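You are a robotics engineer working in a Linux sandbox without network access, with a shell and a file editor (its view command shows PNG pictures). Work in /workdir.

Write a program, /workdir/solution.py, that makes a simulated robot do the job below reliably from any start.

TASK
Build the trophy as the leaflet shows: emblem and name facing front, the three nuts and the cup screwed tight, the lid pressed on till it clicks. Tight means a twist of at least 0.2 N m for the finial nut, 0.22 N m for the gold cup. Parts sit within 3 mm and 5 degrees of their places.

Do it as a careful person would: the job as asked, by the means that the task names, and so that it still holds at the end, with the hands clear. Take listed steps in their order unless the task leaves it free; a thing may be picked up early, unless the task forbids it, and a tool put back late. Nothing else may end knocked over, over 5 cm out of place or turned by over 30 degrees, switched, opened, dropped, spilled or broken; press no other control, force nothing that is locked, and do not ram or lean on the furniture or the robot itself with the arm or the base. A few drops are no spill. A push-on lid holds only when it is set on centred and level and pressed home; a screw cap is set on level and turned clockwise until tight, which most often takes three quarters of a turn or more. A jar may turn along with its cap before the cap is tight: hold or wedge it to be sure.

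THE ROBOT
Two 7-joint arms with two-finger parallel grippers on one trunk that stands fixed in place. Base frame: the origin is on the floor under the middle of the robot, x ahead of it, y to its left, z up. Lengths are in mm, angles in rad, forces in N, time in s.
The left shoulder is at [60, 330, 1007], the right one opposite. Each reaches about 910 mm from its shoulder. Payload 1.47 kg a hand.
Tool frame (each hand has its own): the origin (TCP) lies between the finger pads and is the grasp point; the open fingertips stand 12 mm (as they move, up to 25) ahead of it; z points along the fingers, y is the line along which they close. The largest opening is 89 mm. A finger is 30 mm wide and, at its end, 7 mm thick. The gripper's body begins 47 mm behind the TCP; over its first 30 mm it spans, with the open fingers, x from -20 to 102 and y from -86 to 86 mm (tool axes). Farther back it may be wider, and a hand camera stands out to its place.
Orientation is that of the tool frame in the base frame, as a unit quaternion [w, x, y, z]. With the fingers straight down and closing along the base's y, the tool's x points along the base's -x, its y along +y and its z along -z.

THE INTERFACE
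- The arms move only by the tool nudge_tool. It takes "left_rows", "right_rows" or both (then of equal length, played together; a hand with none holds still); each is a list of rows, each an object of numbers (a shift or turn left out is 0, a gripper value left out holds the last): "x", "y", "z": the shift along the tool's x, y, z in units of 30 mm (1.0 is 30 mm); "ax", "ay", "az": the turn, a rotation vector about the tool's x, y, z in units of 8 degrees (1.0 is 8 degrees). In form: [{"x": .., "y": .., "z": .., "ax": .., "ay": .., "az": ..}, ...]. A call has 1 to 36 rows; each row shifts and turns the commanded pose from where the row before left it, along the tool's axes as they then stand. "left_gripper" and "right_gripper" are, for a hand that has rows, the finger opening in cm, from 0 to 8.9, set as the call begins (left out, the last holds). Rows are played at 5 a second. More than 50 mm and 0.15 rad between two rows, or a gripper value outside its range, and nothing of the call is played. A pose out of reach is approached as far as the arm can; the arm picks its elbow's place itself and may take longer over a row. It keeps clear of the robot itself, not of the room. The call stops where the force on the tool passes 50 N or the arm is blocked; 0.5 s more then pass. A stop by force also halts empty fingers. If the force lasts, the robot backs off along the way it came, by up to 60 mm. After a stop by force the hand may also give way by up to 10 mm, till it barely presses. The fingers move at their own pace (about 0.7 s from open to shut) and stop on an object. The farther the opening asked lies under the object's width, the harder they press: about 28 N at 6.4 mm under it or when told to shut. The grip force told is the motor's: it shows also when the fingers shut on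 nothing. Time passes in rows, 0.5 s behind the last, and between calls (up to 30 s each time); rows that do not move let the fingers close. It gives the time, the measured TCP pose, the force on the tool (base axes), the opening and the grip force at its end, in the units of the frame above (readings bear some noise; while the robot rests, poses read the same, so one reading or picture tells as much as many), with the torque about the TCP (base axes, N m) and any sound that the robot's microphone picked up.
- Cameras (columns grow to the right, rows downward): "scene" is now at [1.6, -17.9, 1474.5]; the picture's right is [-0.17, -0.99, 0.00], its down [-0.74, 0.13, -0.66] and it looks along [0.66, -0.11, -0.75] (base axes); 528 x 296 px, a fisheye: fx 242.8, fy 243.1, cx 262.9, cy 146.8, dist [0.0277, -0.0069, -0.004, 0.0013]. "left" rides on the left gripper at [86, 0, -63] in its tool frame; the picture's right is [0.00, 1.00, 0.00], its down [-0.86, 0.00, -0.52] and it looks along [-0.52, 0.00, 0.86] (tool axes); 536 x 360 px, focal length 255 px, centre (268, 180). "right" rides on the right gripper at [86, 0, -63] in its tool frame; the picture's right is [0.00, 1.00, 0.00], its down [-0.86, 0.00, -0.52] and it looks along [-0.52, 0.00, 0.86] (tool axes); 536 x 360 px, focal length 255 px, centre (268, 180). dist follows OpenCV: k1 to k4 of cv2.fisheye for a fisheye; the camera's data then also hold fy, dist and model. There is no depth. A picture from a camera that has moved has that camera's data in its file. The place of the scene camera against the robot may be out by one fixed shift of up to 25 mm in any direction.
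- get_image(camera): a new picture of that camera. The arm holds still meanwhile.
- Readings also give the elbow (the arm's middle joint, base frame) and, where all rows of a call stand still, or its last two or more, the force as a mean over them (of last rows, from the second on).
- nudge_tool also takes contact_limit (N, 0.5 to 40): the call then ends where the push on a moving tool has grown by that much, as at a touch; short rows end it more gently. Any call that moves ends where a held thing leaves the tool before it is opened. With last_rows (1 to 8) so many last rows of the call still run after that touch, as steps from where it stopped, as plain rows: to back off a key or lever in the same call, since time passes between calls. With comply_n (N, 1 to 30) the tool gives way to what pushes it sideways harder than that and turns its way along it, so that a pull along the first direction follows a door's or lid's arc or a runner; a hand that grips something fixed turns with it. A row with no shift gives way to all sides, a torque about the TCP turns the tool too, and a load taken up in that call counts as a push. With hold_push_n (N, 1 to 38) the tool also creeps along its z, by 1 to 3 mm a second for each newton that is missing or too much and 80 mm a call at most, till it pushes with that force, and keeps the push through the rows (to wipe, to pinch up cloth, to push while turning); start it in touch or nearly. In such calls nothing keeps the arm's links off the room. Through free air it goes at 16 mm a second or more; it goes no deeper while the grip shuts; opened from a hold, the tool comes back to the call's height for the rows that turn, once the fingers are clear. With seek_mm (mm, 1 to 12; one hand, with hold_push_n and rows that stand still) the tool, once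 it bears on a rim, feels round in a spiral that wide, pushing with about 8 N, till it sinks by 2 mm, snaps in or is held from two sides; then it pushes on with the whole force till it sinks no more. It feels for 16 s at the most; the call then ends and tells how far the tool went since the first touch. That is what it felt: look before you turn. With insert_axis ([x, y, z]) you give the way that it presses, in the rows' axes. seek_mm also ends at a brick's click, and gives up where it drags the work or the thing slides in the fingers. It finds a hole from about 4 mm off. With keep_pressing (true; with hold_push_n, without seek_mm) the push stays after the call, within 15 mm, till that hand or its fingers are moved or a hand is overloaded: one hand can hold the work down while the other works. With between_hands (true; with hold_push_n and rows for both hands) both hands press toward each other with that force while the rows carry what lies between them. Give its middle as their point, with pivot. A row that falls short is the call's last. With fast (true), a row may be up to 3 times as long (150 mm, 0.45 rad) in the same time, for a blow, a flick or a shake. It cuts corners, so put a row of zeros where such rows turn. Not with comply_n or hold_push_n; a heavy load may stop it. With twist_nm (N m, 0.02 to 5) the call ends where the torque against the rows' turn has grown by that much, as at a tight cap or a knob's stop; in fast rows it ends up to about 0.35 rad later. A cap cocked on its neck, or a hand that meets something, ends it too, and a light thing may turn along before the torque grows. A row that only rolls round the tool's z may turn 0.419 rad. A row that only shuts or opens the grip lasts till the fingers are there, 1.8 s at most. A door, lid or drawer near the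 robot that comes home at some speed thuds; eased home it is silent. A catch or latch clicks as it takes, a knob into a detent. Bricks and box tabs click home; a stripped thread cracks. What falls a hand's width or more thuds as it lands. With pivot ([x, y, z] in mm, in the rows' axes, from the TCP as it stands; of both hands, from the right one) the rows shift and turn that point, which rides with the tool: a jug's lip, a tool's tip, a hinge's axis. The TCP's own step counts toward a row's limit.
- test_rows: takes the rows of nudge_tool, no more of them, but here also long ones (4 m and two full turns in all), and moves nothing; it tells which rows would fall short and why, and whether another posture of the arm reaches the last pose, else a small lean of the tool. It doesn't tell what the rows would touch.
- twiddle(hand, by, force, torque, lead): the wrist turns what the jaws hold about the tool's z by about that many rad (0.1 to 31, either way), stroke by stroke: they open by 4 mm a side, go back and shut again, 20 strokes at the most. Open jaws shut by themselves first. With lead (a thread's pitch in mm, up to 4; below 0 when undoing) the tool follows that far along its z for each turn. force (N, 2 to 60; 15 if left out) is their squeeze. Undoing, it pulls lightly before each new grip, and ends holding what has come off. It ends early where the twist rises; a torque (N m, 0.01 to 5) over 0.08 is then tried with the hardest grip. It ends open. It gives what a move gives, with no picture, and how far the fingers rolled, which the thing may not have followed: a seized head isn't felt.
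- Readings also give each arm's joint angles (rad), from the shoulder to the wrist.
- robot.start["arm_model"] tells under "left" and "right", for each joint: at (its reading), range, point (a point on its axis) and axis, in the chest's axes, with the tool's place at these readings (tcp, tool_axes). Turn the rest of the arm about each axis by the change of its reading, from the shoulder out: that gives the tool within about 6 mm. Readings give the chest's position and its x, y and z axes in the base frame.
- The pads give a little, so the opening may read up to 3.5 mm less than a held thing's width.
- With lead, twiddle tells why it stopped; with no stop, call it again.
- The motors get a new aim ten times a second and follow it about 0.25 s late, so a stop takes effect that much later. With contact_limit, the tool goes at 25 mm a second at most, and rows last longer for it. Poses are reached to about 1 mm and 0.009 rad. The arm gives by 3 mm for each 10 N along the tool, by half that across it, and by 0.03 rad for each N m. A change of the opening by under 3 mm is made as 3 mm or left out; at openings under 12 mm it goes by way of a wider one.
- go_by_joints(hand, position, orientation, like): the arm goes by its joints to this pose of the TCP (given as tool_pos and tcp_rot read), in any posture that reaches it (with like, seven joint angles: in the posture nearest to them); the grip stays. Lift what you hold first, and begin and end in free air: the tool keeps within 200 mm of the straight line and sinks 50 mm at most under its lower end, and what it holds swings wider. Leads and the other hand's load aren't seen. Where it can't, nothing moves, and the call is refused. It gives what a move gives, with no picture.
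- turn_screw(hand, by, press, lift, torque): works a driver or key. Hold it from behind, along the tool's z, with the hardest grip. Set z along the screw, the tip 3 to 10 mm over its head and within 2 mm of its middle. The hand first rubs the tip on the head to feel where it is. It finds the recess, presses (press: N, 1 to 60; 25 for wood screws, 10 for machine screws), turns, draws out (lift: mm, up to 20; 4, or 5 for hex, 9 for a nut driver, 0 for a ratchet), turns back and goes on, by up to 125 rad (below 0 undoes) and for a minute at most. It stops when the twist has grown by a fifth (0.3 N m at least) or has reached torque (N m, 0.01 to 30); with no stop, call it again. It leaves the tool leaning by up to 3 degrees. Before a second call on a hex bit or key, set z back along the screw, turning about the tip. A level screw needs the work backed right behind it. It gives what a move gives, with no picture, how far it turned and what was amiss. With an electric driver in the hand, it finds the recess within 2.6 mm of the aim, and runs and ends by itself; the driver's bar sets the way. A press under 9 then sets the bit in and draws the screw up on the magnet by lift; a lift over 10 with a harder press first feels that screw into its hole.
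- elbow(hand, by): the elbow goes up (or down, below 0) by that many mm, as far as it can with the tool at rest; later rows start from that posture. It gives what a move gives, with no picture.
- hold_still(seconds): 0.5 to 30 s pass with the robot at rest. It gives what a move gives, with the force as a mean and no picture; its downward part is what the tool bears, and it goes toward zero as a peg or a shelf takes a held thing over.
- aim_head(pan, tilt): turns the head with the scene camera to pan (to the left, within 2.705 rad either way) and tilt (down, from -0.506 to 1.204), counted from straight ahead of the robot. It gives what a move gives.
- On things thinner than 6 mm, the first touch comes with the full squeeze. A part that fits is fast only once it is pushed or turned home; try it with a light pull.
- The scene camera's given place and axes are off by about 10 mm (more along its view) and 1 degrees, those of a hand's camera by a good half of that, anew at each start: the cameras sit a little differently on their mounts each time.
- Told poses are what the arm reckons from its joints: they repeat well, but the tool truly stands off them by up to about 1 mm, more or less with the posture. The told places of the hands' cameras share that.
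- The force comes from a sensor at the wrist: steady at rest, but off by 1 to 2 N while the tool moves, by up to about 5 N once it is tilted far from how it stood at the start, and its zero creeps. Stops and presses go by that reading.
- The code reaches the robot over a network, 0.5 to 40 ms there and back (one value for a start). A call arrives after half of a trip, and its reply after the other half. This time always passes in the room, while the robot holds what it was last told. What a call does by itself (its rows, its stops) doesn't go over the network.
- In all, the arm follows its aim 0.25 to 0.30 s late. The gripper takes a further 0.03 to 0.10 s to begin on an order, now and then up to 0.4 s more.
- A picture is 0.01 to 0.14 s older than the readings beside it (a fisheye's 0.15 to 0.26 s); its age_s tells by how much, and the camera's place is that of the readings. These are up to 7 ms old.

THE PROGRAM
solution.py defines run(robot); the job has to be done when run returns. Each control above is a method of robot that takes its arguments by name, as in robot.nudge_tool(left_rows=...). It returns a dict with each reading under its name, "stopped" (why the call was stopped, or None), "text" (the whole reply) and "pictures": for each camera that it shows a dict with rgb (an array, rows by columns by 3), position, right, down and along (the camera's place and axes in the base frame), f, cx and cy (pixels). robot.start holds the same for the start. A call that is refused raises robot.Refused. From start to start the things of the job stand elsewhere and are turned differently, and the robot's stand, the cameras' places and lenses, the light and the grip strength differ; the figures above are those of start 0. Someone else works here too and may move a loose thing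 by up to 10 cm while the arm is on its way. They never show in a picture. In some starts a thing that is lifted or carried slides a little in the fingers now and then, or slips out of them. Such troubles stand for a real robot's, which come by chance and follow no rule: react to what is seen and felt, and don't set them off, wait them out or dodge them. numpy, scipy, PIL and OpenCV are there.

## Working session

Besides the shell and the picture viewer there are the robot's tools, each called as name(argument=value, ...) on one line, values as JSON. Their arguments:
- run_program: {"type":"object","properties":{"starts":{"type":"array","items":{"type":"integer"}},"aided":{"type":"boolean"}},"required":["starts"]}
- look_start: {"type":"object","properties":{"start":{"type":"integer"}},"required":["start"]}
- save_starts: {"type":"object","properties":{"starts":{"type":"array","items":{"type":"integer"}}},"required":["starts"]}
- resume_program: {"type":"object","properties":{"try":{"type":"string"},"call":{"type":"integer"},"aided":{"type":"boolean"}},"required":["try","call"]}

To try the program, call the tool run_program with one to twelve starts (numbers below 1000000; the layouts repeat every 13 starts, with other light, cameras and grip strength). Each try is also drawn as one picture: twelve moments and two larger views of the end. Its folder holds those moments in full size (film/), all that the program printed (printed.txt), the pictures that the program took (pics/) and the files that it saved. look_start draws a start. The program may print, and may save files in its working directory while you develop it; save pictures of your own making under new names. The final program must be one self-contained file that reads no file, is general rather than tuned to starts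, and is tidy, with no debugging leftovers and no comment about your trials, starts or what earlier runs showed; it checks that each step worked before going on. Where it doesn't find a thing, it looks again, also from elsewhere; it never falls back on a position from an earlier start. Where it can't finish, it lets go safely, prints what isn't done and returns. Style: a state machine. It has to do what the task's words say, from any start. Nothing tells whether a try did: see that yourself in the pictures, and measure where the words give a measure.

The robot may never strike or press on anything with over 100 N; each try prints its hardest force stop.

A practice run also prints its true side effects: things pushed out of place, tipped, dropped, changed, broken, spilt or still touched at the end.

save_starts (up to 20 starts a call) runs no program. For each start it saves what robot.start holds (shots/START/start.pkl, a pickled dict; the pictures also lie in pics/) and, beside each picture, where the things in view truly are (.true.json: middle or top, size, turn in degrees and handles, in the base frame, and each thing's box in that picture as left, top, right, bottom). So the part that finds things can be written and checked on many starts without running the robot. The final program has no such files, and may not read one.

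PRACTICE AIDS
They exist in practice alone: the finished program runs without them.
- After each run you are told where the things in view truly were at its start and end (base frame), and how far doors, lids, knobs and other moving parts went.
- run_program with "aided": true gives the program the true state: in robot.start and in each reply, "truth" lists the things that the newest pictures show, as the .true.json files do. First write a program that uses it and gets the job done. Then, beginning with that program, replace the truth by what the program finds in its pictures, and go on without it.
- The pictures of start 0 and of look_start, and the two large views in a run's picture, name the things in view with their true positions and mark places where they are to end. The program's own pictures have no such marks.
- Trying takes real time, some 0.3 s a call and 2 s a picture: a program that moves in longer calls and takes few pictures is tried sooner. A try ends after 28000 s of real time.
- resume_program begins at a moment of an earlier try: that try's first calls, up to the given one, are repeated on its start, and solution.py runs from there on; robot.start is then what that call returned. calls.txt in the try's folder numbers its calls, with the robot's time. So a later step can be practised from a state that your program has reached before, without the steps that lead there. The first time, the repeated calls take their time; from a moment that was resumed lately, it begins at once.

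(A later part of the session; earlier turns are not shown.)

```bash
cd /workdir; cat src/c_vision.py
```

```text
# ---------------------------------------------------------------- vision

def fingertip(opening):
    """How far the fingertips stand ahead of the TCP: they swing on a parallel linkage."""
    return math.sqrt(55 ** 2 - (opening / 2 - 9) ** 2) - 30


class Mount:
    """The correction to a hand camera's told place, in the camera's own axes."""

    def __init__(self):
        self.pose, self.known = Pose(), False


class View:
    """A hand camera's picture, with the channels in which the parts' edges show."""

    def __init__(self, picture, mount, tool, opening):
        u, _, vt = np.linalg.svd(np.c_[picture['right'], picture['down'], picture['along']])
        self.told, self.mount = Pose(picture['position'], u @ vt), mount
        self.f, self.centre = picture['f'], np.array([picture['cx'], picture['cy']]) - 0.5
        self.tool, self.opening = tool, opening

        rgb = picture['rgb'].astype(np.float32)
        high, low = rgb.max(2), rgb.min(2)
        table = (high - low < 0.25 * high) & (high < 250) & (high > 0.6 * np.percentile(high, 80))
        white = np.median(rgb[table], 0) if table.sum() > 500 else np.full(3, 200, np.float32)
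        rgb = cv2.GaussianBlur(rgb * (200 / white), (0, 0), 0.6)
        r, g, b = rgb.transpose(2, 0, 1)
        light = rgb.max(2)
        yellow = (r + g) / 2 - b
        warmth = yellow / (light + 20)
        green = g - b > 1.08 * (r - b)
        self.masks = {'gold': (warmth > 0.2) & ~green, 'green': (warmth > 0.2) & green,
                      'blue': warmth < -0.14, 'dark': (light < 155) & (abs(warmth) < 0.2)}
        chroma = yellow / np.sqrt(200 * (light + 20))
        self.channels = {'gold': chroma, 'green': chroma, 'blue': -chroma, 'dark': -light / 200}
        self.size = light.shape

    @property
    def camera(self):
        return self.told @ self.mount.pose

    def project(self, points):
        local = self.camera.inverse(points)
        return self.centre + self.f * local[..., :2] / np.maximum(local[..., 2:], 5)

    def on_level(self, pixel, z):
        """Where a pixel's ray meets the height z."""
        camera = self.camera
        ray = camera.R @ np.append((np.asarray(pixel) - self.centre) / self.f, 1)
        return camera.p + ray * (z - camera.p[2]) / min(ray[2], -0.05)

    def draw(self, solids):
        """The pixels that these convex point sets cover."""
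        image = np.zeros(self.size, np.uint8)
        for points in solids:
            hull = cv2.convexHull(np.round(self.project(points) * 16).astype(np.int32))
            cv2.fillConvexPoly(image, hull, 1, shift=4)
        return image > 0

    def fingers(self):
        """The pixels that the fingers may cover."""
        m, half, tip = (1 if self.mount.known else 8), self.opening / 2, fingertip(self.opening)
        return self.draw(self.tool(np.vstack([box((-16 - m, 16 + m), (s * (half - m), s * (half + 8 + m)), [tip + m]),
                                              box((-16 - m, 16 + m), (s * (half - m), s * (half + 20 + m)), [-45])]))
                         for s in (1, -1))

    def fingertips(self):
        """The two fingers' ends as a thing, to be held against the picture."""
        half = self.opening / 2
        solids = [(tint, box((-x, x), (s * (half + y0), s * (half + y1)), zs)) for s in (1, -1)
                  for tint, x, y0, y1, zs in (('dark', 14, 0, 2, (1.1, 30)), ('dark', 16.1, 2, 7, (1.8, 30)),
                                              (None, 16, 2, 13, (15, 60)), (None, 16, -1, 13, (27, 60)))]
        return Thing(Shape('fingertips', solids), self.tool @ Pose(fingertip(self.opening) * Z, turn(X, 180)))

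    def sample(self, image, pixels):
        return ndimage.map_coordinates(image, [pixels[..., 1], pixels[..., 0]], order=1, mode='nearest')

    def contains(self, pixels, margin=3):
        return ((pixels > margin) & (pixels < np.array(self.size[::-1]) - 1 - margin)).all(-1)


class Edges:
    """A thing's outline in one view, each point matched to the nearest edge of its colour."""

    SHRINK = {'gold': 0.8, 'green': 0.8, 'blue': 1.2, 'dark': 0}  # px by which blur draws an edge inward

    def __init__(self, view, thing, hidden, span):
        shape = thing.shape
        pieces = shape.solids + shape.holes
        hulls = [self.hull(view, thing.pose(points)) for _, points in pieces]
        eye = thing.pose.inverse(view.camera.p)
        found = []
        for i, (tint, points) in enumerate(pieces):
            is_hole = i >= len(shape.solids)
            if tint is None or (is_hole and (eye[2] - points[0, 2]) * (points[0, 2] - 0.1) < 0):
                continue
            local, normals = self.along(points, *hulls[i])
            pixels = view.project(thing.pose(local))
            seen = view.contains(pixels) & (view.sample(hidden, pixels) < 0.1)
            for j, (other, solid) in enumerate(shape.solids):
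                covers = solid[:, 2].max() > points[:, 2].max() + 1 or (other == tint and not is_hole)
                if j != i and covers:
                    seen &= ~self.inside(hulls[j][1], pixels, 1.5 if other != tint else 0.5)
            shrunk = pixels[seen] - normals[seen] * (0.6 if is_hole else self.SHRINK[tint])
            offsets, strength = self.search(view, view.channels[tint], shrunk, normals[seen],
                                            min(span, 4) if is_hole else span)
            found.append((local[seen], normals[seen], pixels[seen] + offsets[:, None] * normals[seen],
                          offsets, strength, np.full(seen.sum(), is_hole)))
        self.local, self.normals, self.pixels, self.offsets, self.strength, self.of_hole = map(np.concatenate, zip(*found))
        self.weights = np.clip((self.strength - 0.015) / 0.03, 0, 1)

    @staticmethod
    def hull(view, points):
        pixels = view.project(points)
        order = cv2.convexHull(pixels.astype(np.float32), returnPoints=False, clockwise=False)[:, 0]
        return order, pixels[order]

    @staticmethod
    def along(points, order, corners):
        """Evenly spaced points on a hull, with their outward normals in the picture."""
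        sides = np.roll(corners, -1, 0) - corners
        lengths = np.linalg.norm(sides, axis=1) + 1e-9
        ends = np.cumsum(lengths)
        at = np.linspace(0, ends[-1], int(np.clip(ends[-1] / 2, 12, 160)), endpoint=False)
        k = np.searchsorted(ends, at, side='right')
        share = (1 - (ends[k] - at) / lengths[k])[:, None]
        local = points[order[k]] * (1 - share) + points[np.roll(order, -1)[k]] * share
        return local, sides[k][:, ::-1] * (1, -1) / lengths[k, None]

    @staticmethod
    def inside(corners, pixels, margin):
        sides = np.roll(corners, -1, 0) - corners
        normals = sides[:, ::-1] * (1, -1) / (np.linalg.norm(sides, axis=1)[:, None] + 1e-9)
        return (pixels @ normals.T - (corners * normals).sum(1)).max(1) < margin

    @staticmethod
    def search(view, channel, pixels, normals, span):
        """The steepest fall of the channel along each normal, to a fraction of a pixel."""
        steps = np.arange(-span - 1.5, span + 1.6, 0.5)
        profile = view.sample(channel, pixels[:, None] + normals[:, None] * steps[:, None])
        fall = ndimage.gaussian_filter1d((profile[:, :-2] - profile[:, 2:]), 1, axis=1)
        a, b, c, steps = fall[:, :-2], fall[:, 1:-1], fall[:, 2:], steps[2:-2]
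        peaks = b * ((b >= a) & (b >= c))
        best = np.arange(len(pixels)), (peaks / (1 + (steps / (1.5 * span)) ** 2)).argmax(1)
        fraction = np.clip((a - c)[best] / np.minimum((a - 2 * b + c)[best], -1e-6), -1, 1)
        return steps[best[1]] + 0.25 * fraction, peaks[best]

    def response(self):
        """How much edge lies near the outline."""
        return (np.minimum(self.strength, 0.12) * np.where(self.of_hole, 3, 1)).sum()

    def agreement(self):
        """The share of the visible outline that lies on an edge, and how many points are visible."""
        outer = ~self.of_hole
        return ((abs(self.offsets) < 1.3) & (self.weights > 0.3) & outer).sum() / max(outer.sum(), 1), outer.sum()


def freedom(x=0, y=0, z=0, rx=0, ry=0, rz=0, axes=np.eye(3)):
    """The motions that a fit may give a thing, each scaled by its likely size (mm, degrees)."""
    sizes = np.array([x, y, z, *np.radians([rx, ry, rz])])
    return (np.kron(np.eye(2), axes) * sizes)[:, sizes > 0]


def jacobian(view, points, normals, about):
    """Misfit of outline points across their edges, and its change with a twist about a point."""
    camera = view.camera
    q = camera.inverse(points)
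    slope = np.c_[normals, -(normals * q[:, :2]).sum(1) / q[:, 2]] * (view.f / q[:, 2:]) @ camera.R.T
    return np.c_[slope, np.cross(points - about, slope)]


def fit(views, things, freedoms, spans=(6, 3, 2, 2), covers=(), mount=None):
    """Moves the things (and a camera's mount, if given) till their outlines lie on the views' edges.

    Returns, for each thing, the share of its outline that matches and the number of points seen.
    """
    hidden = [cv2.dilate((v.fingers() | v.draw(covers)).astype(np.float32), np.ones((3, 3))) for v in views]
    starts = np.cumsum([0] + [f.shape[1] for f in freedoms])
    count = starts[-1] + (6 if mount else 0)
    mount_sizes = np.array([4, 4, 4, 0.012, 0.012, 0.012])
    moved = np.zeros(count)
    for span in (*spans, None):
        matches = [(view, i, thing, Edges(view, thing, mask, span or 2)) for view, mask in zip(views, hidden)
                   for i, thing in enumerate(things) if view.contains(view.project(thing.middle), -60)]
        if span is None:
            break
        if mount:
            matches += [(view, None, tips, Edges(view, tips, 0 * hidden[0], 1.5 * span))
                        for view, tips in ((view, view.fingertips()) for view in views)]
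        for _ in range(3):
            H, g = np.eye(count), moved.copy()
            for view, i, thing, edges in matches:
                points = thing.pose(edges.local)
                misfit = ((view.project(points) - edges.pixels) * edges.normals).sum(1)
                J = np.zeros((len(misfit), count))
                if i is not None:
                    J[:, starts[i]:starts[i + 1]] = jacobian(view, points, edges.normals, thing.middle) @ freedoms[i]
                if mount:
                    J[:, -6:] = (-jacobian(view, points, edges.normals, view.camera.p)
                                 @ np.kron(np.eye(2), view.camera.R) * mount_sizes)
                w = edges.weights / (1 + (misfit / (0.3 * span)) ** 2)
                H += J.T @ (J * w[:, None])
                g += J.T @ (w * misfit)
            step = -np.linalg.solve(H, g)
            moved += step
            for i, thing in enumerate(things):
                twist = freedoms[i] @ step[starts[i]:starts[i + 1]]
                thing.pose = thing.pose.twisted(twist[:3], twist[3:], thing.middle)
            if mount:
                twist = step[-6:] * mount_sizes
                mount.pose = mount.pose @ Pose().twisted(twist[:3], twist[3:], np.zeros(3))
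    tally = np.zeros((len(things), 2))
    for _, i, _, edges in matches:
        share, seen = edges.agreement()
        tally[i] += share * seen, seen
    return [(float(good / max(seen, 1)), int(seen)) for good, seen in tally]


def on_table(shape):
    return freedom(x=5, y=5, rz=8 if shape.period else 0)


class Blob:
    """A patch of one tint in a view, to which shapes can be held."""

    def __init__(self, view, pixels, blind):
        self.view, self.pixels, self.blind = view, pixels, blind
        self.area, self.centre = self.measure(pixels)

    @staticmethod
    def measure(pixels):
        m = cv2.moments(pixels.view(np.uint8), True)
        return m['m00'], np.array([m['m10'], m['m01']]) / max(m['m00'], 1)

    def overlap(self, thing):
        """Shared area over joint area, the ratio of the areas, and the centre of the thing's patch."""
        patch = self.view.draw(map(thing.pose, thing.shape.marks)) & ~self.blind
        area, centre = self.measure(patch)
        shared = np.count_nonzero(patch & self.pixels)
        return shared / (area + self.area - shared), area / self.area, centre

    def match(self, shape, table):
        """The shape, standing where it covers this blob best, and how well; None if it doesn't suit."""
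        view, level = self.view, table + np.vstack(shape.marks)[:, 2].mean()
        whole = len(shape.marks) == len(shape.solids)
        foot = view.on_level(self.centre, level) * (1, 1, 0) + table * Z
        best, thing = 0.5 if whole else 0.3, None
        for yaw in range(-90, 90, 15) if shape.period and whole else [0]:
            trial = Thing(shape, upright(foot, yaw))
            _, ratio, centre = self.overlap(trial)
            if not 0.3 < ratio < 3.3:
                break
            trial.pose.p += view.on_level(self.centre, level) - view.on_level(centre, level)
            overlap = self.overlap(trial)[0]
            if overlap > best:
                best, thing = overlap, trial
        if thing is None or coverage(view, thing, self.blind) < 0.55:
            return None
        if not whole:
            hidden = self.blind.astype(np.float32)
            fit([view], [thing], [freedom(x=5, y=5)], spans=(8, 4) if shape is DECK else (3,))
            trials = [Thing(shape, upright(thing.pose.p, yaw - shape.period / 2)) for yaw in range(0, shape.period, 5)]
            thing = max(trials, key=lambda t: Edges(view, t, hidden, 3).response())
        (share, seen), = fit([view], [thing], [on_table(shape)], spans=(7, 4, 2))
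        score = (share + (self.overlap(thing)[0] if whole else coverage(view, thing, self.blind))) / 2
        return (score + (not whole), thing) if seen >= 20 and score > 0.7 else None


def coverage(view, thing, blind):
    """The share of the thing's visible pixels that have one of its tints."""
    tinted = np.any([view.masks[tint] for tint, _ in thing.shape.solids if tint], 0)
    patch = view.draw(thing.pose(points) for tint, points in thing.shape.solids if tint) & ~blind
    return np.count_nonzero(tinted & patch) / max(np.count_nonzero(patch), 1)


def detect(view, shapes, table):
    """What stands on the table in this view, as (score, thing), the best reading of each blob."""
    blind, found = view.fingers(), []
    for tint in {shape.tint for shape in shapes}:
        mask = cv2.morphologyEx((view.masks[tint] & ~blind).view(np.uint8), cv2.MORPH_CLOSE, np.ones((3, 3)))
        for contour in cv2.findContours(mask, cv2.RETR_EXTERNAL, cv2.CHAIN_APPROX_SIMPLE)[0]:
            if cv2.contourArea(contour) < 90:
                continue
            blob = Blob(view, (cv2.drawContours(np.zeros_like(mask), [contour], -1, 1, -1) > 0) & ~blind, blind)
            readings = filter(None, (blob.match(shape, table) for shape in shapes if shape.tint == tint))
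            found += sorted(readings, key=lambda reading: -reading[0])[:1]
    return found


def gather(views, shapes, table):
    """The things that the views show: (thing, {view: where that view alone puts it}), the surest first."""
    groups = []
    sightings = [(score, thing, view) for view in views for score, thing in detect(view, shapes, table)]
    for _, thing, view in sorted(sightings, key=lambda sighting: -sighting[0]):
        for first, places in groups:
            if first.shape is thing.shape and view not in places and flat(first.middle - thing.middle) < 24:
                places[view] = thing.middle
                break
        else:
            groups.append((thing, {view: thing.middle}))
    return groups


def calibrate(views, table):
    """Sets a hand camera's mount so that its views agree. Returns the table's height, None if they don't."""
    mount = views[0].mount
    groups = [group for group in gather(views, KIT, table) if len(group[1]) > 1 and group[0].shape in LANDMARKS]
    if len(groups) < 3:
        return None
    sights = [(view, i, view.project(p)) for i, (_, places) in enumerate(groups) for view, p in places.items()]
    middles = np.array([thing.middle for thing, _ in groups])

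    def misfit(x):
        mount.pose = Pose().twisted(x[:3], x[3:6] / 300, np.zeros(3))
        points = middles + np.c_[x[6:].reshape(-1, 2), np.zeros(len(middles))]
        return np.concatenate([view.project(points[i]) - pixel for view, i, pixel in sights] + [x / 8])

    x = least_squares(misfit, np.zeros(6 + 2 * len(groups)), loss='soft_l1').x
    misfit(x)
    things = [Thing(thing.shape, thing.pose.shifted((*shift, 0))) for (thing, _), shift in zip(groups, x[6:].reshape(-1, 2))]
    scores = fit(views, things, [freedom(x=5, y=5, z=3)] * len(things), spans=(5, 4, 3, 2), mount=mount)
    things = [thing for thing, (share, _) in zip(things, scores) if share > 0.65]
    if len(things) < 3:
        return None
    mount.known = True
    table = np.median([thing.pose.p[2] for thing in things])
    for thing in things:
        thing.pose.p[2] = table
    fit(views, things, [freedom(x=5, y=5)] * len(things), spans=(2, 2), mount=mount)
    return table


def survey(views, shapes, table):
    """The things on which the views agree, the best first; none of them overlap."""
    rated = []
    for thing, places in gather(views, shapes, table):
        fit(list(places), [thing], [on_table(thing.shape)], spans=(3, 2))
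        (share, _), = fit(views, [thing], [on_table(thing.shape)], spans=(2,))
        if share > 0.5:
            rated.append((share + 0.05 * min(len(places), 4) + (thing.shape in (BASE, DECK)), thing))
    things = []
    for _, thing in sorted(rated, key=lambda pair: -pair[0]):
        if all(flat(thing.middle - other.middle) > (70 if other.shape in (BASE, DECK) else 20) for other in things):
            things.append(thing)
    return things
```

```bash
cd /workdir; cat src/d_arm.py; cat my/dev.py my/x2.py my/x3.py my/build.sh my/pv.py my/vt.py
```

```text
# ---------------------------------------------------------------- the arms

class Trouble(Exception):
    """A step went wrong, in a way that a fresh look and another try may mend."""


def pointing(azimuth, tilt=0):
    """Tool axes: fingers down, the camera toward the azimuth, the fingertips swung toward it by the tilt."""
    return turn(Z, azimuth) @ turn(Y, -tilt) @ np.diag([1.0, -1, -1])


def azimuth_of(pose):
    return wrap(bearing(pose.R[:, 1]) + 90)


def between(a, b, share):
    """A pose on the way from a to b; the wrist never rolls through the back, where its joint ends."""
    first, last = azimuth_of(a), azimuth_of(b)
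    A, B = turn(Z, -first) @ a.R, turn(Z, -last) @ b.R
    rest = A @ Rotation.from_rotvec(share * rotvec(A.T @ B)).as_matrix()
    return Pose(a.p + share * (b.p - a.p), turn(Z, first + share * (last - first)) @ rest)


def hand_boxes(opening):
    """The hand as boxes in the tool's frame (middles, half sizes); y counts as its absolute value."""
    half, tip = opening / 2, fingertip(opening)
    spans = np.array([[(-16, 16), (half, half + 8), (tip - 15, tip)],
                      [(-16, 16), (half, half + 14), (tip - 38, tip - 15)],
                      [(-16, 16), (half, half + 26), (tip - 52, tip - 38)],
                      [(-16, 16), (half, half + 38), (tip - 60, tip - 52)],
                      [(-15, 15), (half, half + 50), (tip - 100, tip - 60)],
                      [(-20, 20), (-53, 53), (-77, -47)],
                      [(20, 106), (-16, 16), (-100, -47)],
                      [(-40, 40), (-53, 53), (-260, -77)]])
    return spans.mean(2), np.diff(spans, axis=2)[..., 0] / 2


def clearance(tool, opening, points):
    """The least distance from the hand to the points."""
    local = tool.inverse(points)
    local = local[(abs(local[:, :2]) < 135).all(1) & (local[:, 2] < 55)]
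    local[:, 1] = abs(local[:, 1])
    middles, halves = hand_boxes(opening)
    beyond = abs(local[:, None] - middles) - halves
    distances = np.linalg.norm(np.maximum(beyond, 0), axis=2) + np.minimum(beyond.max(2), 0)
    return distances.min(initial=25)


class Arm:
    """One arm: its readings, the pose it was last told, its camera and what it holds."""

    POSTURE = [0, -0.2, 0, 2.0, 0, 1.2, 0]

    def __init__(self, robot, name):
        self.robot, self.name, self.side = robot, name, 1 if name == 'left' else -1
        self.shoulder = np.array([60, 330 * self.side, 1007])
        self.rest = Pose((440, 330 * self.side, 1040), pointing(0))
        self.mount = Mount()
        self.load = None  # the held thing, with its pose in the tool's frame
        self.read(robot.start)
        self.aim = self.pose

    def read(self, reply):
        w, x, y, z = reply[self.name + '_tcp_rot']
        self.pose = Pose(reply[self.name + '_tool_pos'], Rotation.from_quat([x, y, z, w]).as_matrix())
        self.opening, self.joints = reply[self.name + '_width'], reply[self.name + '_joint angles']
        self.force, self.moment = np.array(reply[self.name + '_force']), np.array(reply[self.name + '_moment'])
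        self.stopped, self.text = reply['stopped'], reply['text']

    def look(self):
        return View(self.robot.get_image(camera=self.name)['pictures'][self.name], self.mount, self.pose, self.opening)

    def slack(self, pose):
        """How far (mm) a pose lies inside the arm's reach, with the wrist kept bent the usual way."""
        along, out = pose.R[:, 2], (pose.p - self.shoulder) * (1, 1, 0)
        across = out - (out @ along) * along
        wrist = pose.p - 246.6 * along - 76 * across / np.linalg.norm(across) - self.shoulder
        span = np.linalg.norm(wrist)
        drop = math.acos(np.clip((351.2 ** 2 + span ** 2 - 297.6 ** 2) / (2 * 351.2 * span), -1, 1))
        drop += math.radians(12.75) - math.atan2(wrist[2], flat(wrist))
        under = -math.sin(drop) * wrist * (1, 1, 0) / flat(wrist) - math.cos(drop) * Z
        return min(638 - span, 3 * (math.degrees(math.asin(along @ under)) - 8))

    def radial(self, point):
        return bearing(point - self.shoulder)

    def play(self, poses, grip=None, **options):
        """Plays one row for each pose; says whether all were played."""
        for first in range(0, len(poses), 36):
            rows = []
            for pose in poses[first:first + 36]:
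                step = self.aim.inverse @ pose
                values = (*step.p / 30, *rotvec(step.R) / math.radians(8))
                rows.append(dict(zip(('x', 'y', 'z', 'ax', 'ay', 'az'), map(float, values))))
                self.aim = pose
            if grip is not None:
                options[self.name + '_gripper'] = float(np.clip(grip, 0, 89)) / 10
            self.read(self.robot.nudge_tool(**{self.name + '_rows': rows}, **options))
            off = np.linalg.norm(self.pose.p - self.aim.p) + 100 * np.linalg.norm(rotvec(self.aim.R.T @ self.pose.R))
            if self.stopped or off > 12 or 'hold_push_n' in options:
                self.aim = self.pose
                return not self.stopped and (off <= 12 or 'hold_push_n' in options)
        return True

    def line(self, goal, step, start=None):
        """Poses from the start to the goal, at most a step (mm) apart."""
        start = start or self.aim
        swing = abs(azimuth_of(goal) - azimuth_of(start))
        bend = math.degrees(np.linalg.norm(rotvec(between(start, goal, 0.01).R.T @ start.R))) * 100
        count = math.ceil(max(np.linalg.norm(goal.p - start.p) / step, max(swing, bend) / 7.5, 1))
        return [between(start, goal, (i + 1) / count) for i in range(count)]

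    def move(self, *goals, step=30, grip=None):
        """Goes through free air, by straight lines."""
        poses = []
        for goal in goals:
            poses += self.line(goal, step, poses[-1] if poses else None)
        if not self.play(poses, grip):
            raise Trouble(f'the {self.name} arm was stopped on its way: {self.stopped or "out of reach"}')
        self.aim = between(self.aim, self.pose, 0.3)

    def settle(self, goal, within=0.6):
        """Goes to a pose nearby and takes out what the joints' friction leaves over."""
        self.move(goal, step=12)
        for _ in range(3):
            miss, skew = goal.p - self.pose.p, rotvec(goal.R @ self.pose.R.T)
            if flat(miss) < within and np.linalg.norm(skew) < 0.01:
                break
            self.play([self.aim.twisted(0.7 * miss, 0.5 * skew, self.aim.p)])

    def lower(self, by, force, step=2.5):
        """Goes straight down till it has gone so far or meets the force; says whether it met it."""
        return not self.play(self.line(self.aim.shifted(-by * Z), step), contact_limit=force)

        self.play([self.aim], opening)

    def go_by_joints(self, pose):
        x, y, z, w = map(float, Rotation.from_matrix(pose.R).as_quat())
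        self.read(self.robot.go_by_joints(hand=self.name, position=pose.p.tolist(), orientation=[w, x, y, z],
                                          like=self.POSTURE))
        self.aim = self.pose


# ---------------------------------------------------------------- development only
import pickle, os
class Logged:
    def __init__(s, robot, n=0):
        s._r = robot; s.n = n; s.start = robot.start; s.Refused = robot.Refused; s.last = {}; s.f = open('log.txt', 'a')
    def note(s, *a): print(*a, file=s.f, flush=True)
    def __getattr__(s, name):
        def call(**kw):
            r = getattr(s._r, name)(**kw); s.n += 1
            if name == 'get_image':
                pickle.dump((r['pictures'][kw['camera']], None, s.last), open('p%04d_%s.pkl' % (s.n, kw['camera']), 'wb')); s.note(s.n, 'picture', kw['camera'])
            elif 'left_tool_pos' in r:
                s.last = {k: v for k, v in r.items() if k != 'pictures'}
                h = kw.get('hand') or ('left' if 'left_rows' in kw else 'right')
                o = {k: (len(v) if k.endswith('rows') else np.round(v, 2).tolist()) for k, v in kw.items() if k not in ('hand', 'orientation', 'like')}
                s.note(s.n, name[:5], h[0], ' '.join('%s=%s' % (k.replace(h + '_', ''), v) for k, v in o.items()), '->', r[h + '_tool_pos'], 'F', r[h + '_force'], 'Mz', r[h + '_moment'][2], 'w', r[h + '_width'], 'j6', r[h + '_joint angles'][5], 't', r['t'], r['stopped'] or '', '|', words(r))
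            return r
        return call
def words(r):
    import re
    return ' '.join(l for l in r['text'].split('\n') if not re.match(r'(\w+ joints allow a turn about the tool.s z of|\w+_mean force|t|left_\w+|right_\w+|left_joint angles|right_joint angles|chest \w+|head pan, tilt):', l))[:400]

def grasp_pose(part, az, tilt, width, low, back=4):
    R = pointing(az, tilt); t = fingertip(width)
    edge = part.p + Z * (low + (16 - back) * math.sin(math.radians(tilt)))
    return Pose(edge - R @ (-back, 0, t), R)
def over(a, g, top, grip=None):
    top = max(a.aim.p[2], top)
    a.move(Pose((*a.aim.p[:2], top), a.aim.R), Pose((*g.p[:2], top), g.R), g, grip=grip)
def pick(a, r, thing, az, tilt, width, low, back=4, extra=22):
    for _ in range(3):
        g = grasp_pose(thing.pose, az, tilt, width, low, back)
        over(a, g.shifted(55 * Z), 920, width + extra)
        v = a.look(); p0 = thing.pose.p.copy(); sc = fit([v], [thing], [on_table(thing.shape)])
        r.note('relook', thing.shape.name, sc, (thing.pose.p - p0).round(2), thing.pose.yaw)
        if sc[0][0] > .5: break
        a.move(a.aim.shifted(70 * Z), grip=89)
        thing.pose = min((t for _, t in detect(a.look(), [thing.shape], 740)), key=lambda t: flat(t.pose.p - p0)).pose
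    g = grasp_pose(thing.pose, az, tilt, width, low, back)
    a.settle(g.shifted(8 * Z)); a.lower(8, 6, 4)
    a.set_grip(max(width - 8, 0))
    a.load = Thing(thing.shape, a.pose.inverse @ thing.pose)
    if thing.shape is FULL_HOLDER: a.load = Thing(PLATE, a.pose.inverse @ thing.pose.shifted(6 * Z))
    if thing.shape in (FULL_HOLDER, MEDALLION):
        a.load.pose = a.pose.inverse @ upright((a.pose @ a.load.pose).p, wrap(azimuth_of(a.pose) + 90, 180))
    a.move(a.aim.shifted(40 * Z), step=15)
def inhand(a, r):
    v = a.look(); t = Thing(a.load.shape, a.pose @ a.load.pose)
    sc = fit([v], [t], [freedom(x=2, y=1, z=.1, ry=.5, rz=3 if t.shape is DECK else 0, axes=a.pose.R)], spans=(8, 4, 2))
    new = a.pose.inverse @ t.pose
    r.note('in hand', t.shape.name, sc, (new.p - a.load.pose.p).round(2), np.degrees(rotvec(new.R @ a.load.pose.R.T)).round(1), new.p.round(2))
    a.load.pose = new
    return v
def put(a, r, xy, az):
    R = turn(Z, az - azimuth_of(a.aim)) @ a.aim.R
    g = Pose(np.array([*xy, 740]) - R @ a.load.pose.p, R)
    over(a, g.shifted(5 * Z), 880); a.lower(8, 4, 1.5)
    a.set_grip(a.opening + 14); a.move(a.aim.shifted(80 * Z)); a.load = None
def tool_for(a, part, az=None):
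    g = part @ a.load.pose.inverse
    if az is not None: g = Pose(part.p, turn(Z, az - azimuth_of(g)) @ part.R) @ a.load.pose.inverse
    return g
def insert(a, r, base, local, gap, depth, az=None, top=960, force=8):
    """hover gap+12 over the seat, go down by depth past the mouth"""
    over(a, tool_for(a, base.pose @ Pose(local), az).shifted((gap + 14) * Z), top)
    v = inhand(a, r); b = Thing(BASE, base.pose); sc = fit([v], [b], [on_table(BASE)], spans=(3, 2), covers=[a.pose(s) for s in a.load.solids])
    r.note('base seen', sc, (b.pose.p - base.pose.p).round(2), round(b.pose.yaw - base.pose.yaw, 2))
    g = tool_for(a, base.pose @ Pose(local), az).shifted((gap + 3) * Z); a.settle(g); r.note('miss', (a.pose.p - g.p).round(2))
    hit = a.lower(9, 5, 1.5)
    if hit:
        r.note('HIT at', (a.pose @ a.load.pose).p[2] - 740 - local[2])
        a.play([a.aim], hold_push_n=8, seek_mm=4, insert_axis=(a.aim.R.T @ -Z).tolist())
    rest = (a.pose @ a.load.pose).p[2] - (740 + local[2] + gap - depth)
    if rest > 0: a.lower(rest, force, 3)
    r.note('ends', ((a.pose @ a.load.pose).p - base.pose(local)).round(2))
def release(a, by=12, up=60):
    a.set_grip(a.opening + by); a.move(a.aim.shifted(up * Z), step=15); a.load = None
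def save(r, T, arms, name): pickle.dump((r.n, [(t.shape.name, t.pose.p, t.pose.R) for t in T], [(a.mount.pose.p, a.mount.pose.R) for a in arms]), open(name + '.pkl', 'wb'))
def restore(robot, f):
    n, TT, MM = pickle.load(open(f, 'rb')); r = Logged(robot, n); arms = Arm(r, 'left'), Arm(r, 'right')
    for a, m in zip(arms, MM): a.mount.pose = Pose(*m); a.mount.known = True
    return r, arms, [Thing({k.name: k for k in KIT}[k], Pose(p, R)) for k, p, R in TT]
def near(T, sh, xy): return min((t for t in T if t.shape is sh), key=lambda t: flat(t.pose.p[:2] - xy))
def run(robot):
    r = Logged(robot); L, Rr = arms = Arm(r, 'left'), Arm(r, 'right'); V = []
    for a in arms: a.go_by_joints(a.rest)
    for a in arms:
        vs = []
        for p, az, th in [([690,400,1010],5,22),([720,140,1010],-15,25),([640,230,930],-85,12),([640,260,930],70,12),([780,280,930],0,34),([690,300,930],0,0)]:
            a.move(Pose([p[0], p[1] * a.side, p[2]], pointing(az * a.side, th)), step=45); vs.append(a.look())
        a.move(a.rest, step=45); r.note(calibrate(vs, 740)); V += vs
    T = survey(V, KIT, 740)
    t = near(T, RING, (610, 43)); pick(L, r, t, -27, 12, 35, 1.5); inhand(L, r); put(L, r, (595, 330), 0); t.pose.p[:2] = 595, 330; L.move(L.rest)
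    t = near(T, NUT, (596, -123)); pick(Rr, r, t, 60, 0, 26, 2, 0); inhand(Rr, r); put(Rr, r, (600, -440), 0); t.pose.p[:2] = 600, -440
    base = near(T, BASE, (745, -25)); a = Rr
    g = Pose(base.pose((SLOT_X, 0, SLAB_TOP + 1 + fingertip(15))), pointing(-90))
    over(a, g.shifted(25 * Z), 930, 30); a.settle(g.shifted(10 * Z)); a.lower(10, 6, 3); a.set_grip(5)
    d = np.array([632, -60, 740]) - base.pose.p
    a.play(a.line(a.aim.shifted(d), 6))
    a.set_grip(30); a.aim = a.pose; a.move(a.aim.shifted(130 * Z), grip=30); base.pose.p += d * .96
    v = a.look(); r.note('base', fit([v], [base], [on_table(BASE)], spans=(14, 8, 4, 2)), base.pose.p, base.pose.yaw)
    a.move(a.rest); a = L
    a.move(Pose((650, -20, 930), pointing(-30, 18)), step=45, grip=89); v = a.look(); r.note('base', fit([v], [base], [on_table(BASE)], spans=(6, 4, 2)), base.pose.p, base.pose.yaw)
    save(r, T, arms, 's1')
    t = near(T, FULL_HOLDER, (0, 0)); pick(a, r, t, t.pose.yaw - 90, 0, 4, 22, 0)
    insert(a, r, base, (SLOT_X, 0, SLAB_TOP), 7.5, 10, top=900); release(a, 10, 110); a.look()
    t = near(T, MEDALLION, (0, 0)); pick(a, r, t, t.pose.yaw, 12, 42, 26, 0); inhand(a, r); put(a, r, (670, 310), 0); t.pose = upright((670, 310, 740))
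    pick(a, r, t, -90, 0, 9, 41, 0); insert(a, r, base, (0, 0, SLAB_TOP), 7.5, 10, top=960); release(a, 10, 90); a.look()
    save(r, T, arms, 's2')
    for xy, rod in (((735, 105), 0), ((643, 120), 1), ((604, 177), 2)):
        pick(a, r, near(T, RING, xy), -20, 14, 35, 1.5); insert(a, r, base, RODS[rod] + SLAB_TOP * Z, 112, 60, -30, 930); release(a, 10, 80); a.look()
    for sh, xy, rod in ((GREEN_COLUMN, (768, 261), 0), (BLUE_COLUMN, (742, 160), 1), (BLUE_COLUMN, (805, 133), 2)):
        pick(a, r, near(T, sh, xy), -15, 20, 26, 44); insert(a, r, base, RODS[rod] + (SLAB_TOP + 12) * Z, 100, 103, -30, 980); release(a, 10, 80); a.look()
    for xy, rod in (((687, 255), 0), ((590, 259), 1), ((595, 330), 2)):
        pick(a, r, near(T, RING, xy), -10, 14, 35, 1.5); insert(a, r, base, RODS[rod] + (SLAB_TOP + 82) * Z, 30, 33, -30, 930); release(a, 10, 60); a.look()
    a.move(a.rest); save(r, T, arms, 's3')
#!/bin/sh
cd /workdir; cat src/a_geom.py src/b_parts.py src/c_vision.py src/d_arm.py "$@" > solution.py; python3 -c "import ast;ast.parse(open('/workdir/solution.py').read())"
import sys,glob,pickle,cv2,numpy as np
# usage: pv.py run scale cols n...
run,sc,cols=sys.argv[1],float(sys.argv[2]),int(sys.argv[3]); ims=[]
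for n in sys.argv[4:]:
    f=glob.glob(f'/workdir/runs/{run}*/p{int(n):04d}_*.pkl')[0]
    im=cv2.resize(pickle.load(open(f,'rb'))[0]['rgb'][...,::-1],None,fx=sc,fy=sc,interpolation=cv2.INTER_AREA if sc<1 else cv2.INTER_CUBIC); cv2.putText(im,n,(4,16),0,0.5,(0,0,255),1); ims.append(im)
while len(ims)%cols: ims.append(ims[0]*0)
cv2.imwrite('/workdir/my/v.png',np.vstack([np.hstack(ims[i:i+cols]) for i in range(0,len(ims),cols)]))
import sys,glob,pickle,json,time
for f in ('a_geom','b_parts','c_vision'): exec(compile(open(f'/workdir/src/{f}.py').read(),f,'exec'))
def q2R(q): return Rotation.from_quat([q[1],q[2],q[3],q[0]]).as_matrix()
def load(f,mount,h):
    p,t,r=pickle.load(open(f,'rb')); v=View(p,mount,Pose(r[h+'_tool_pos'],q2R(r[h+'_tcp_rot'])),r[h+'_width']); v.rgb=p['rgb']; return v
def truth(s):
    tr={}
    for f in glob.glob(f'/workdir/shots/{s%13}/pics/*.true.json'):
        for o in json.load(open(f))['things']: tr[(o['name'],tuple(o['centre']))]=o
    return list(tr.values())
def overlay(v,things,sc=1,crop=None,label=None):
    im=cv2.resize(v.rgb[...,::-1],None,fx=sc,fy=sc,interpolation=cv2.INTER_CUBIC); hid=v.fingers().astype(np.float32)
    for k,t in enumerate(things):
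        e=Edges(v,t,hid,2); P=v.project(t.pose(e.local))
        for p,o,w in zip(P,e.offsets,e.weights):
            cv2.circle(im,tuple(np.round((p+.5)*sc-.5).astype(int)),0 if sc<2.5 else 1,(0,0,255) if abs(o)<1.3 and w>.3 else (255,0,255),-1)
        if label: cv2.putText(im,label[k],tuple((v.project(t.middle)*sc+(8,-8)).astype(int)),0,0.38,(0,0,200),1)
    if crop is not None:
        c=(np.clip(v.project(crop[0]),0,(535,359))*sc).astype(int); im=cv2.getRectSubPix(im,(crop[1],crop[1]),(float(c[0]),float(c[1])))
    return im
def grid(ims,cols):
    ims=list(ims)
    while len(ims)%cols: ims.append(ims[0]*0)
    return np.vstack([np.hstack(ims[i:i+cols]) for i in range(0,len(ims),cols)])
if __name__=='__main__':
    s=int(sys.argv[1]); ims=[]
    for h in ('left','right'):
        m=Mount()
        for i in range(6):
            v=load(f'/workdir/runs/010_start{s}/{h[0]}{i:02d}.pkl',m,h); t0=time.time(); F=detect(v,list(KIT),740); print(round(time.time()-t0,1),end=' ')
            ims.append(overlay(v,[t for _,t in F],label=['%s %d'%(t.shape.name[:6],100*q) for q,t in F]))
    cv2.imwrite('/workdir/my/v.png',grid(ims,3))
```

```bash
cd /workdir; sed -n 55,135p runs/012_start0/log.txt | cut -c1-220; ls runs/012_start0 | head -80 | tr '\n' ' '
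```

```text
49 nudge r rows=18 -> [600.1, -440.1, 772.0] F [0.0, 0.3, -0.5] Mz 0.0 w 25.8 j6 0.698 t 104.4  | 
50 nudge r rows=6 contact_limit=4 -> [600.6, -440.3, 767.2] F [0.1, 0.2, 0.3] Mz 0.0 w 25.8 j6 0.688 t 106.3 stopped in row 6 (right hand): the force on the tool changed by as much as was asked; the commanded pose now li
51 nudge r rows=1 gripper=3.98 -> [600.5, -440.3, 767.2] F [-0.2, 0.2, -0.2] Mz 0.0 w 39.9 j6 0.688 t 107.2  | 
52 nudge r rows=3 -> [600.5, -440.0, 847.7] F [-0.1, 0.3, 0.1] Mz 0.0 w 39.9 j6 0.869 t 108.5  | 
53 nudge r rows=22 gripper=3.0 -> [672.1, -24.6, 820.4] F [-0.1, 0.2, 0.5] Mz 0.0 w 30.0 j6 1.138 t 113.5  | 
54 nudge r rows=2 -> [671.8, -25.0, 803.7] F [0.0, 0.1, 0.0] Mz 0.0 w 30.0 j6 1.107 t 114.4  | 
55 nudge r rows=4 contact_limit=6 -> [671.6, -24.8, 794.6] F [-0.1, 0.3, 0.1] Mz 0.01 w 30.0 j6 1.087 t 115.8  | 
56 nudge r rows=1 gripper=0.5 -> [672.0, -25.0, 794.5] F [0.2, 0.3, 0.3] Mz -0.02 w 13.3 j6 1.087 t 116.7  | 
57 nudge r rows=20 -> [563.0, -59.4, 795.7] F [10.5, 1.4, 0.0] Mz -0.02 w 13.3 j6 0.77 t 121.3  | 
58 nudge r rows=1 gripper=3.0 -> [562.9, -59.4, 795.7] F [0.0, 0.4, -0.1] Mz 0.0 w 30.0 j6 0.77 t 122.8  | 
59 nudge r rows=5 gripper=3.0 -> [559.5, -59.5, 924.8] F [-0.2, 0.3, -0.2] Mz 0.0 w 30.0 j6 1.079 t 124.5  | 
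60 picture right
base [(0.8343949044585988, 314)] [636.57789235 -53.54617103 740.        ] -0.05675456082456954
61 nudge r rows=13 -> [437.8, -329.8, 1040.5] F [-0.1, 0.4, 0.0] Mz -0.01 w 30.0 j6 1.321 t 127.8  | 
62 nudge l rows=10 gripper=8.9 -> [649.9, -20.5, 929.6] F [0.2, -0.1, 0.1] Mz 0.0 w 88.9 j6 0.826 t 130.5  | 
63 picture left
base [(0.7684563758389261, 298)] [636.71402012 -53.53870257 740.        ] -0.02212270345424916
64 nudge l rows=17 gripper=2.6 -> [665.2, 366.0, 842.3] F [0.2, 0.2, -0.2] Mz 0.0 w 25.5 j6 1.019 t 135.9  | 
65 picture left
relook name plate in its holder [(0.49142857142857144, 175)] [0.87 0.29 0.  ] -4.217705815769587
66 nudge l rows=3 gripper=8.9 -> [665.5, 367.1, 912.1] F [0.1, 0.0, -0.2] Mz 0.0 w 88.9 j6 1.166 t 137.1  | 
67 picture left
68 nudge l rows=5 gripper=2.6 -> [665.5, 365.6, 841.6] F [0.3, 0.0, 0.2] Mz 0.0 w 25.5 j6 1.026 t 139.0  | 
69 picture left
relook name plate in its holder [(0.5113636363636364, 176)] [0.95 0.56 0.  ] -4.298861697773659
70 nudge l rows=4 -> [665.7, 366.8, 794.7] F [0.5, 0.0, 0.2] Mz 0.0 w 25.5 j6 0.93 t 140.5  | 
71 nudge l rows=1 -> [666.9, 367.0, 795.3] F [0.2, 0.5, 0.3] Mz -0.01 w 25.5 j6 0.922 t 141.2  | 
72 nudge l rows=1 -> [666.2, 366.1, 794.5] F [0.2, -0.1, -0.1] Mz 0.0 w 25.5 j6 0.923 t 141.9  | 
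73 nudge l rows=2 contact_limit=6 -> [666.6, 366.0, 786.2] F [0.1, 0.3, 0.0] Mz 0.01 w 25.5 j6 0.909 t 142.9  | 
74 nudge l rows=1 gripper=0.0 -> [666.6, 366.0, 786.2] F [0.2, 0.4, -0.2] Mz 0.0 w 4.2 j6 0.909 t 144.2  | 
75 nudge l rows=3 -> [665.8, 366.4, 826.0] F [0.1, 0.3, -0.1] Mz 0.0 w 4.2 j6 0.988 t 145.4  | 
76 nudge l rows=21 -> [563.1, -54.6, 830.2] F [-0.2, -0.1, -0.1] Mz 0.0 w 4.2 j6 1.07 t 150.3  | 
77 picture left
in hand name plate [(0.5294117647058824, 51)] [ 1.69 -0.89  0.  ] [-0.  0. -0.] [ 1.   -0.59 40.2 ]
base seen [(0.8514056224899599, 249)] [0.96 0.97 0.  ] 0.06
78 nudge l rows=1 -> [561.6, -52.7, 819.9] F [0.2, 0.0, 0.3] Mz 0.0 w 4.2 j6 1.054 t 151.1  | 
miss [-0.17 -0.24  0.2 ]
79 nudge l rows=6 contact_limit=5 -> [562.7, -51.8, 811.3] F [2.5, -0.2, 1.3] Mz 0.08 w 4.2 j6 1.033 t 152.8  | 
80 nudge l rows=2 contact_limit=8 -> [562.8, -52.6, 809.0] F [1.5, 0.2, 4.8] Mz 0.1 w 4.2 j6 1.03 t 153.8  | 
ends [ 1.2  -0.09 -0.2 ]
81 nudge l rows=1 gripper=1.42 -> [562.8, -52.6, 808.9] F [0.1, 0.3, 0.2] Mz 0.0 w 14.1 j6 1.03 t 155.6  | 
82 nudge l rows=8 -> [561.7, -52.6, 915.6] F [-0.2, 0.3, 0.0] Mz 0.0 w 14.1 j6 1.251 t 157.7  | 
83 picture left
84 nudge l rows=20 gripper=6.4 -> [796.0, 350.0, 848.0] F [0.3, 0.6, 0.0] Mz -0.03 w 63.5 j6 1.033 t 162.5  | 
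85 picture left
relook medallion [(1.0, 101)] [ 0.11 -0.3   0.  ] -29.858809407274325
86 nudge l rows=4 -> [795.9, 349.6, 800.4] F [0.0, 0.0, 0.1] Mz 0.0 w 63.5 j6 0.942 t 163.9  | 
87 nudge l rows=1 -> [795.7, 348.5, 800.7] F [0.0, 0.1, 0.4] Mz 0.01 w 63.5 j6 0.941 t 164.7  | 
88 nudge l rows=2 contact_limit=6 -> [795.6, 348.4, 792.2] F [0.0, 0.1, 0.0] Mz 0.0 w 63.5 j6 0.927 t 165.6  | 
89 nudge l rows=1 gripper=3.4 -> [796.1, 349.0, 792.2] F [0.3, 0.3, 0.0] Mz 0.0 w 42.2 j6 0.93 t 167.3  | 
90 nudge l rows=3 -> [795.5, 348.8, 831.6] F [0.1, 0.2, 0.0] Mz 0.0 w 42.2 j6 1.002 t 168.4  | 
91 picture left
in hand medallion [(0.3310344827586207, 145)] [-0.99 -0.32 -0.01] [-0. -0.  0.] [-6.94 -0.25 52.09]
92 nudge l rows=10 -> [666.3, 309.7, 798.0] F [1.0, 0.1, 1.7] Mz -0.01 w 41.4 j6 0.534 t 171.1  | 
93 nudge l rows=6 contact_limit=4 -> [666.5, 309.7, 798.0] F [0.3, 0.2, 0.7] Mz -0.01 w 41.4 j6 0.536 t 172.3 stopped in row 3 (left hand): the force on the tool changed by as much as was asked; the commanded pose now li
94 nudge l rows=1 gripper=5.54 -> [666.4, 309.7, 797.9] F [0.2, 0.2, 0.3] Mz -0.01 w 55.1 j6 0.536 t 173.3  | 
95 nudge l rows=3 -> [665.1, 310.0, 877.6] F [0.2, 0.6, 0.0] Mz -0.02 w 55.1 j6 0.707 t 174.4  | 
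96 nudge l rows=17 gripper=3.1 -> [670.6, 309.6, 859.0] F [0.1, 0.3, 0.0] Mz 0.01 w 31.2 j6 1.054 t 179.1  | 
97 picture left
relook medallion [(0.5425531914893617, 94)] [1.27 4.2  0.  ] -4.344338144865928
98 nudge l rows=4 -> [671.4, 314.9, 813.8] F [0.2, 0.2, 0.1] Mz 0.01 w 31.2 j6 0.962 t 181.3  | 
99 nudge l rows=1 -> [671.3, 313.6, 813.5] F [0.1, 0.1, 0.1] Mz 0.01 w 31.2 j6 0.962 t 182.1  | 
100 nudge l rows=2 contact_limit=6 -> [671.6, 313.6, 805.9] F [0.3, 0.3, -0.1] Mz 0.01 w 31.2 j6 0.948 t 183.0  | 
101 nudge l rows=1 gripper=0.1 -> [671.5, 313.6, 805.9] F [0.2, 0.5, 0.1] Mz 0.0 w 0.0 j6 0.948 t 184.2  | 
102 nudge l rows=3 -> [670.7, 313.7, 846.0] F [-0.2, 0.3, -0.2] Mz 0.0 w 0.0 j6 1.025 t 185.3  | 
103 nudge l rows=21 -> [637.5, -53.9, 856.1] F [0.0, 0.1, 0.4] Mz 0.0 w 0.0 j6 1.3 t 190.0  | 
104 picture left
in hand medallion [(0.16666666666666666, 54)] [ 1.67 -1.4   0.  ] [-0.  0.  0.] [ 0.79 -1.08 65.9 ]
base seen [(0.6341463414634146, 287)] [0.51 0.18 0.  ] 0.19
105 nudge l rows=1 -> [635.3, -52.6, 845.6] F [0.2, -0.1, 0.4] Mz 0.01 w 0.0 j6 1.264 t 190.9  | 
miss [-0.24 -0.1   0.21]
106 nudge l rows=6 contact_limit=5 -> [635.6, -52.7, 836.8] F [0.0, 0.3, 0.0] Mz 0.0 w 0.0 j6 1.248 t 192.6  | 
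107 nudge l rows=2 contact_limit=8 -> [635.4, -52.5, 831.9] F [0.3, 0.4, 0.0] Mz 0.01 w 0.0 j6 1.237 t 193.6  | 
ends [-0.14 -0.04 -2.99]
108 nudge l rows=1 gripper=1.0 -> [634.1, -53.4, 831.2] F [-3.2, 1.0, -0.2] Mz 0.05 w 9.1 j6 1.23 t 194.5  | 
109 nudge l rows=6 -> [635.5, -52.6, 921.6] F [0.4, -0.2, -0.3] Mz 0.01 w 9.9 j6 1.457 t 196.3  | 
110 picture left
111 nudge l rows=15 gripper=5.7 -> [733.6, 105.7, 823.1] F [0.0, 0.2, -0.4] Mz 0.01 w 57.4 j6 0.775 t 200.4  | 
112 picture left
relook ring [(1.0, 87)] [-0.01  0.19  0.  ] 0.0
113 nudge l rows=4 -> [734.2, 105.9, 777.5] F [0.2, 0.2, 0.2] Mz 0.0 w 57.4 j6 0.693 t 201.9  | 
calls.txt film film.png log.txt p0004_left.pkl p0006_left.pkl p0008_left.pkl p0010_left.pkl p0012_left.pkl p0014_left.pkl p0017_right.pkl p0019_right.pkl p0021_right.pkl p0023_right.pkl p0025_right.pkl p0027_right.pkl p0030_left.pkl p0035_left.pkl p0042_right.pkl p0048_right.pkl p0060_right.pkl p0063_left.pkl p0065_left.pkl p0067_left.pkl p0069_left.pkl p0077_left.pkl p0083_left.pkl p0085_left.pkl p0091_left.pkl p0097_left.pkl p0104_left.pkl p0110_left.pkl p0112_left.pkl p0118_left.pkl p0125_left.pkl p0127_left.pkl p0136_left.pkl p0144_left.pkl p0146_left.pkl p0153_left.pkl p0162_left.pkl p0164_left.pkl p0171_left.pkl p0177_left.pkl p0179_left.pkl p0181_left.pkl p0183_left.pkl p0192_left.pkl p0198_left.pkl p0200_left.pkl p0202_left.pkl p0204_left.pkl p0210_left.pkl p0217_left.pkl p0219_left.pkl p0225_left.pkl p0232_left.pkl p0234_left.pkl p0240_left.pkl p0246_left.pkl p0248_left.pkl p0254_left.pkl p0262_left.pkl pics printed.txt s1.pkl s2.pkl s3.pkl solution.py 
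```

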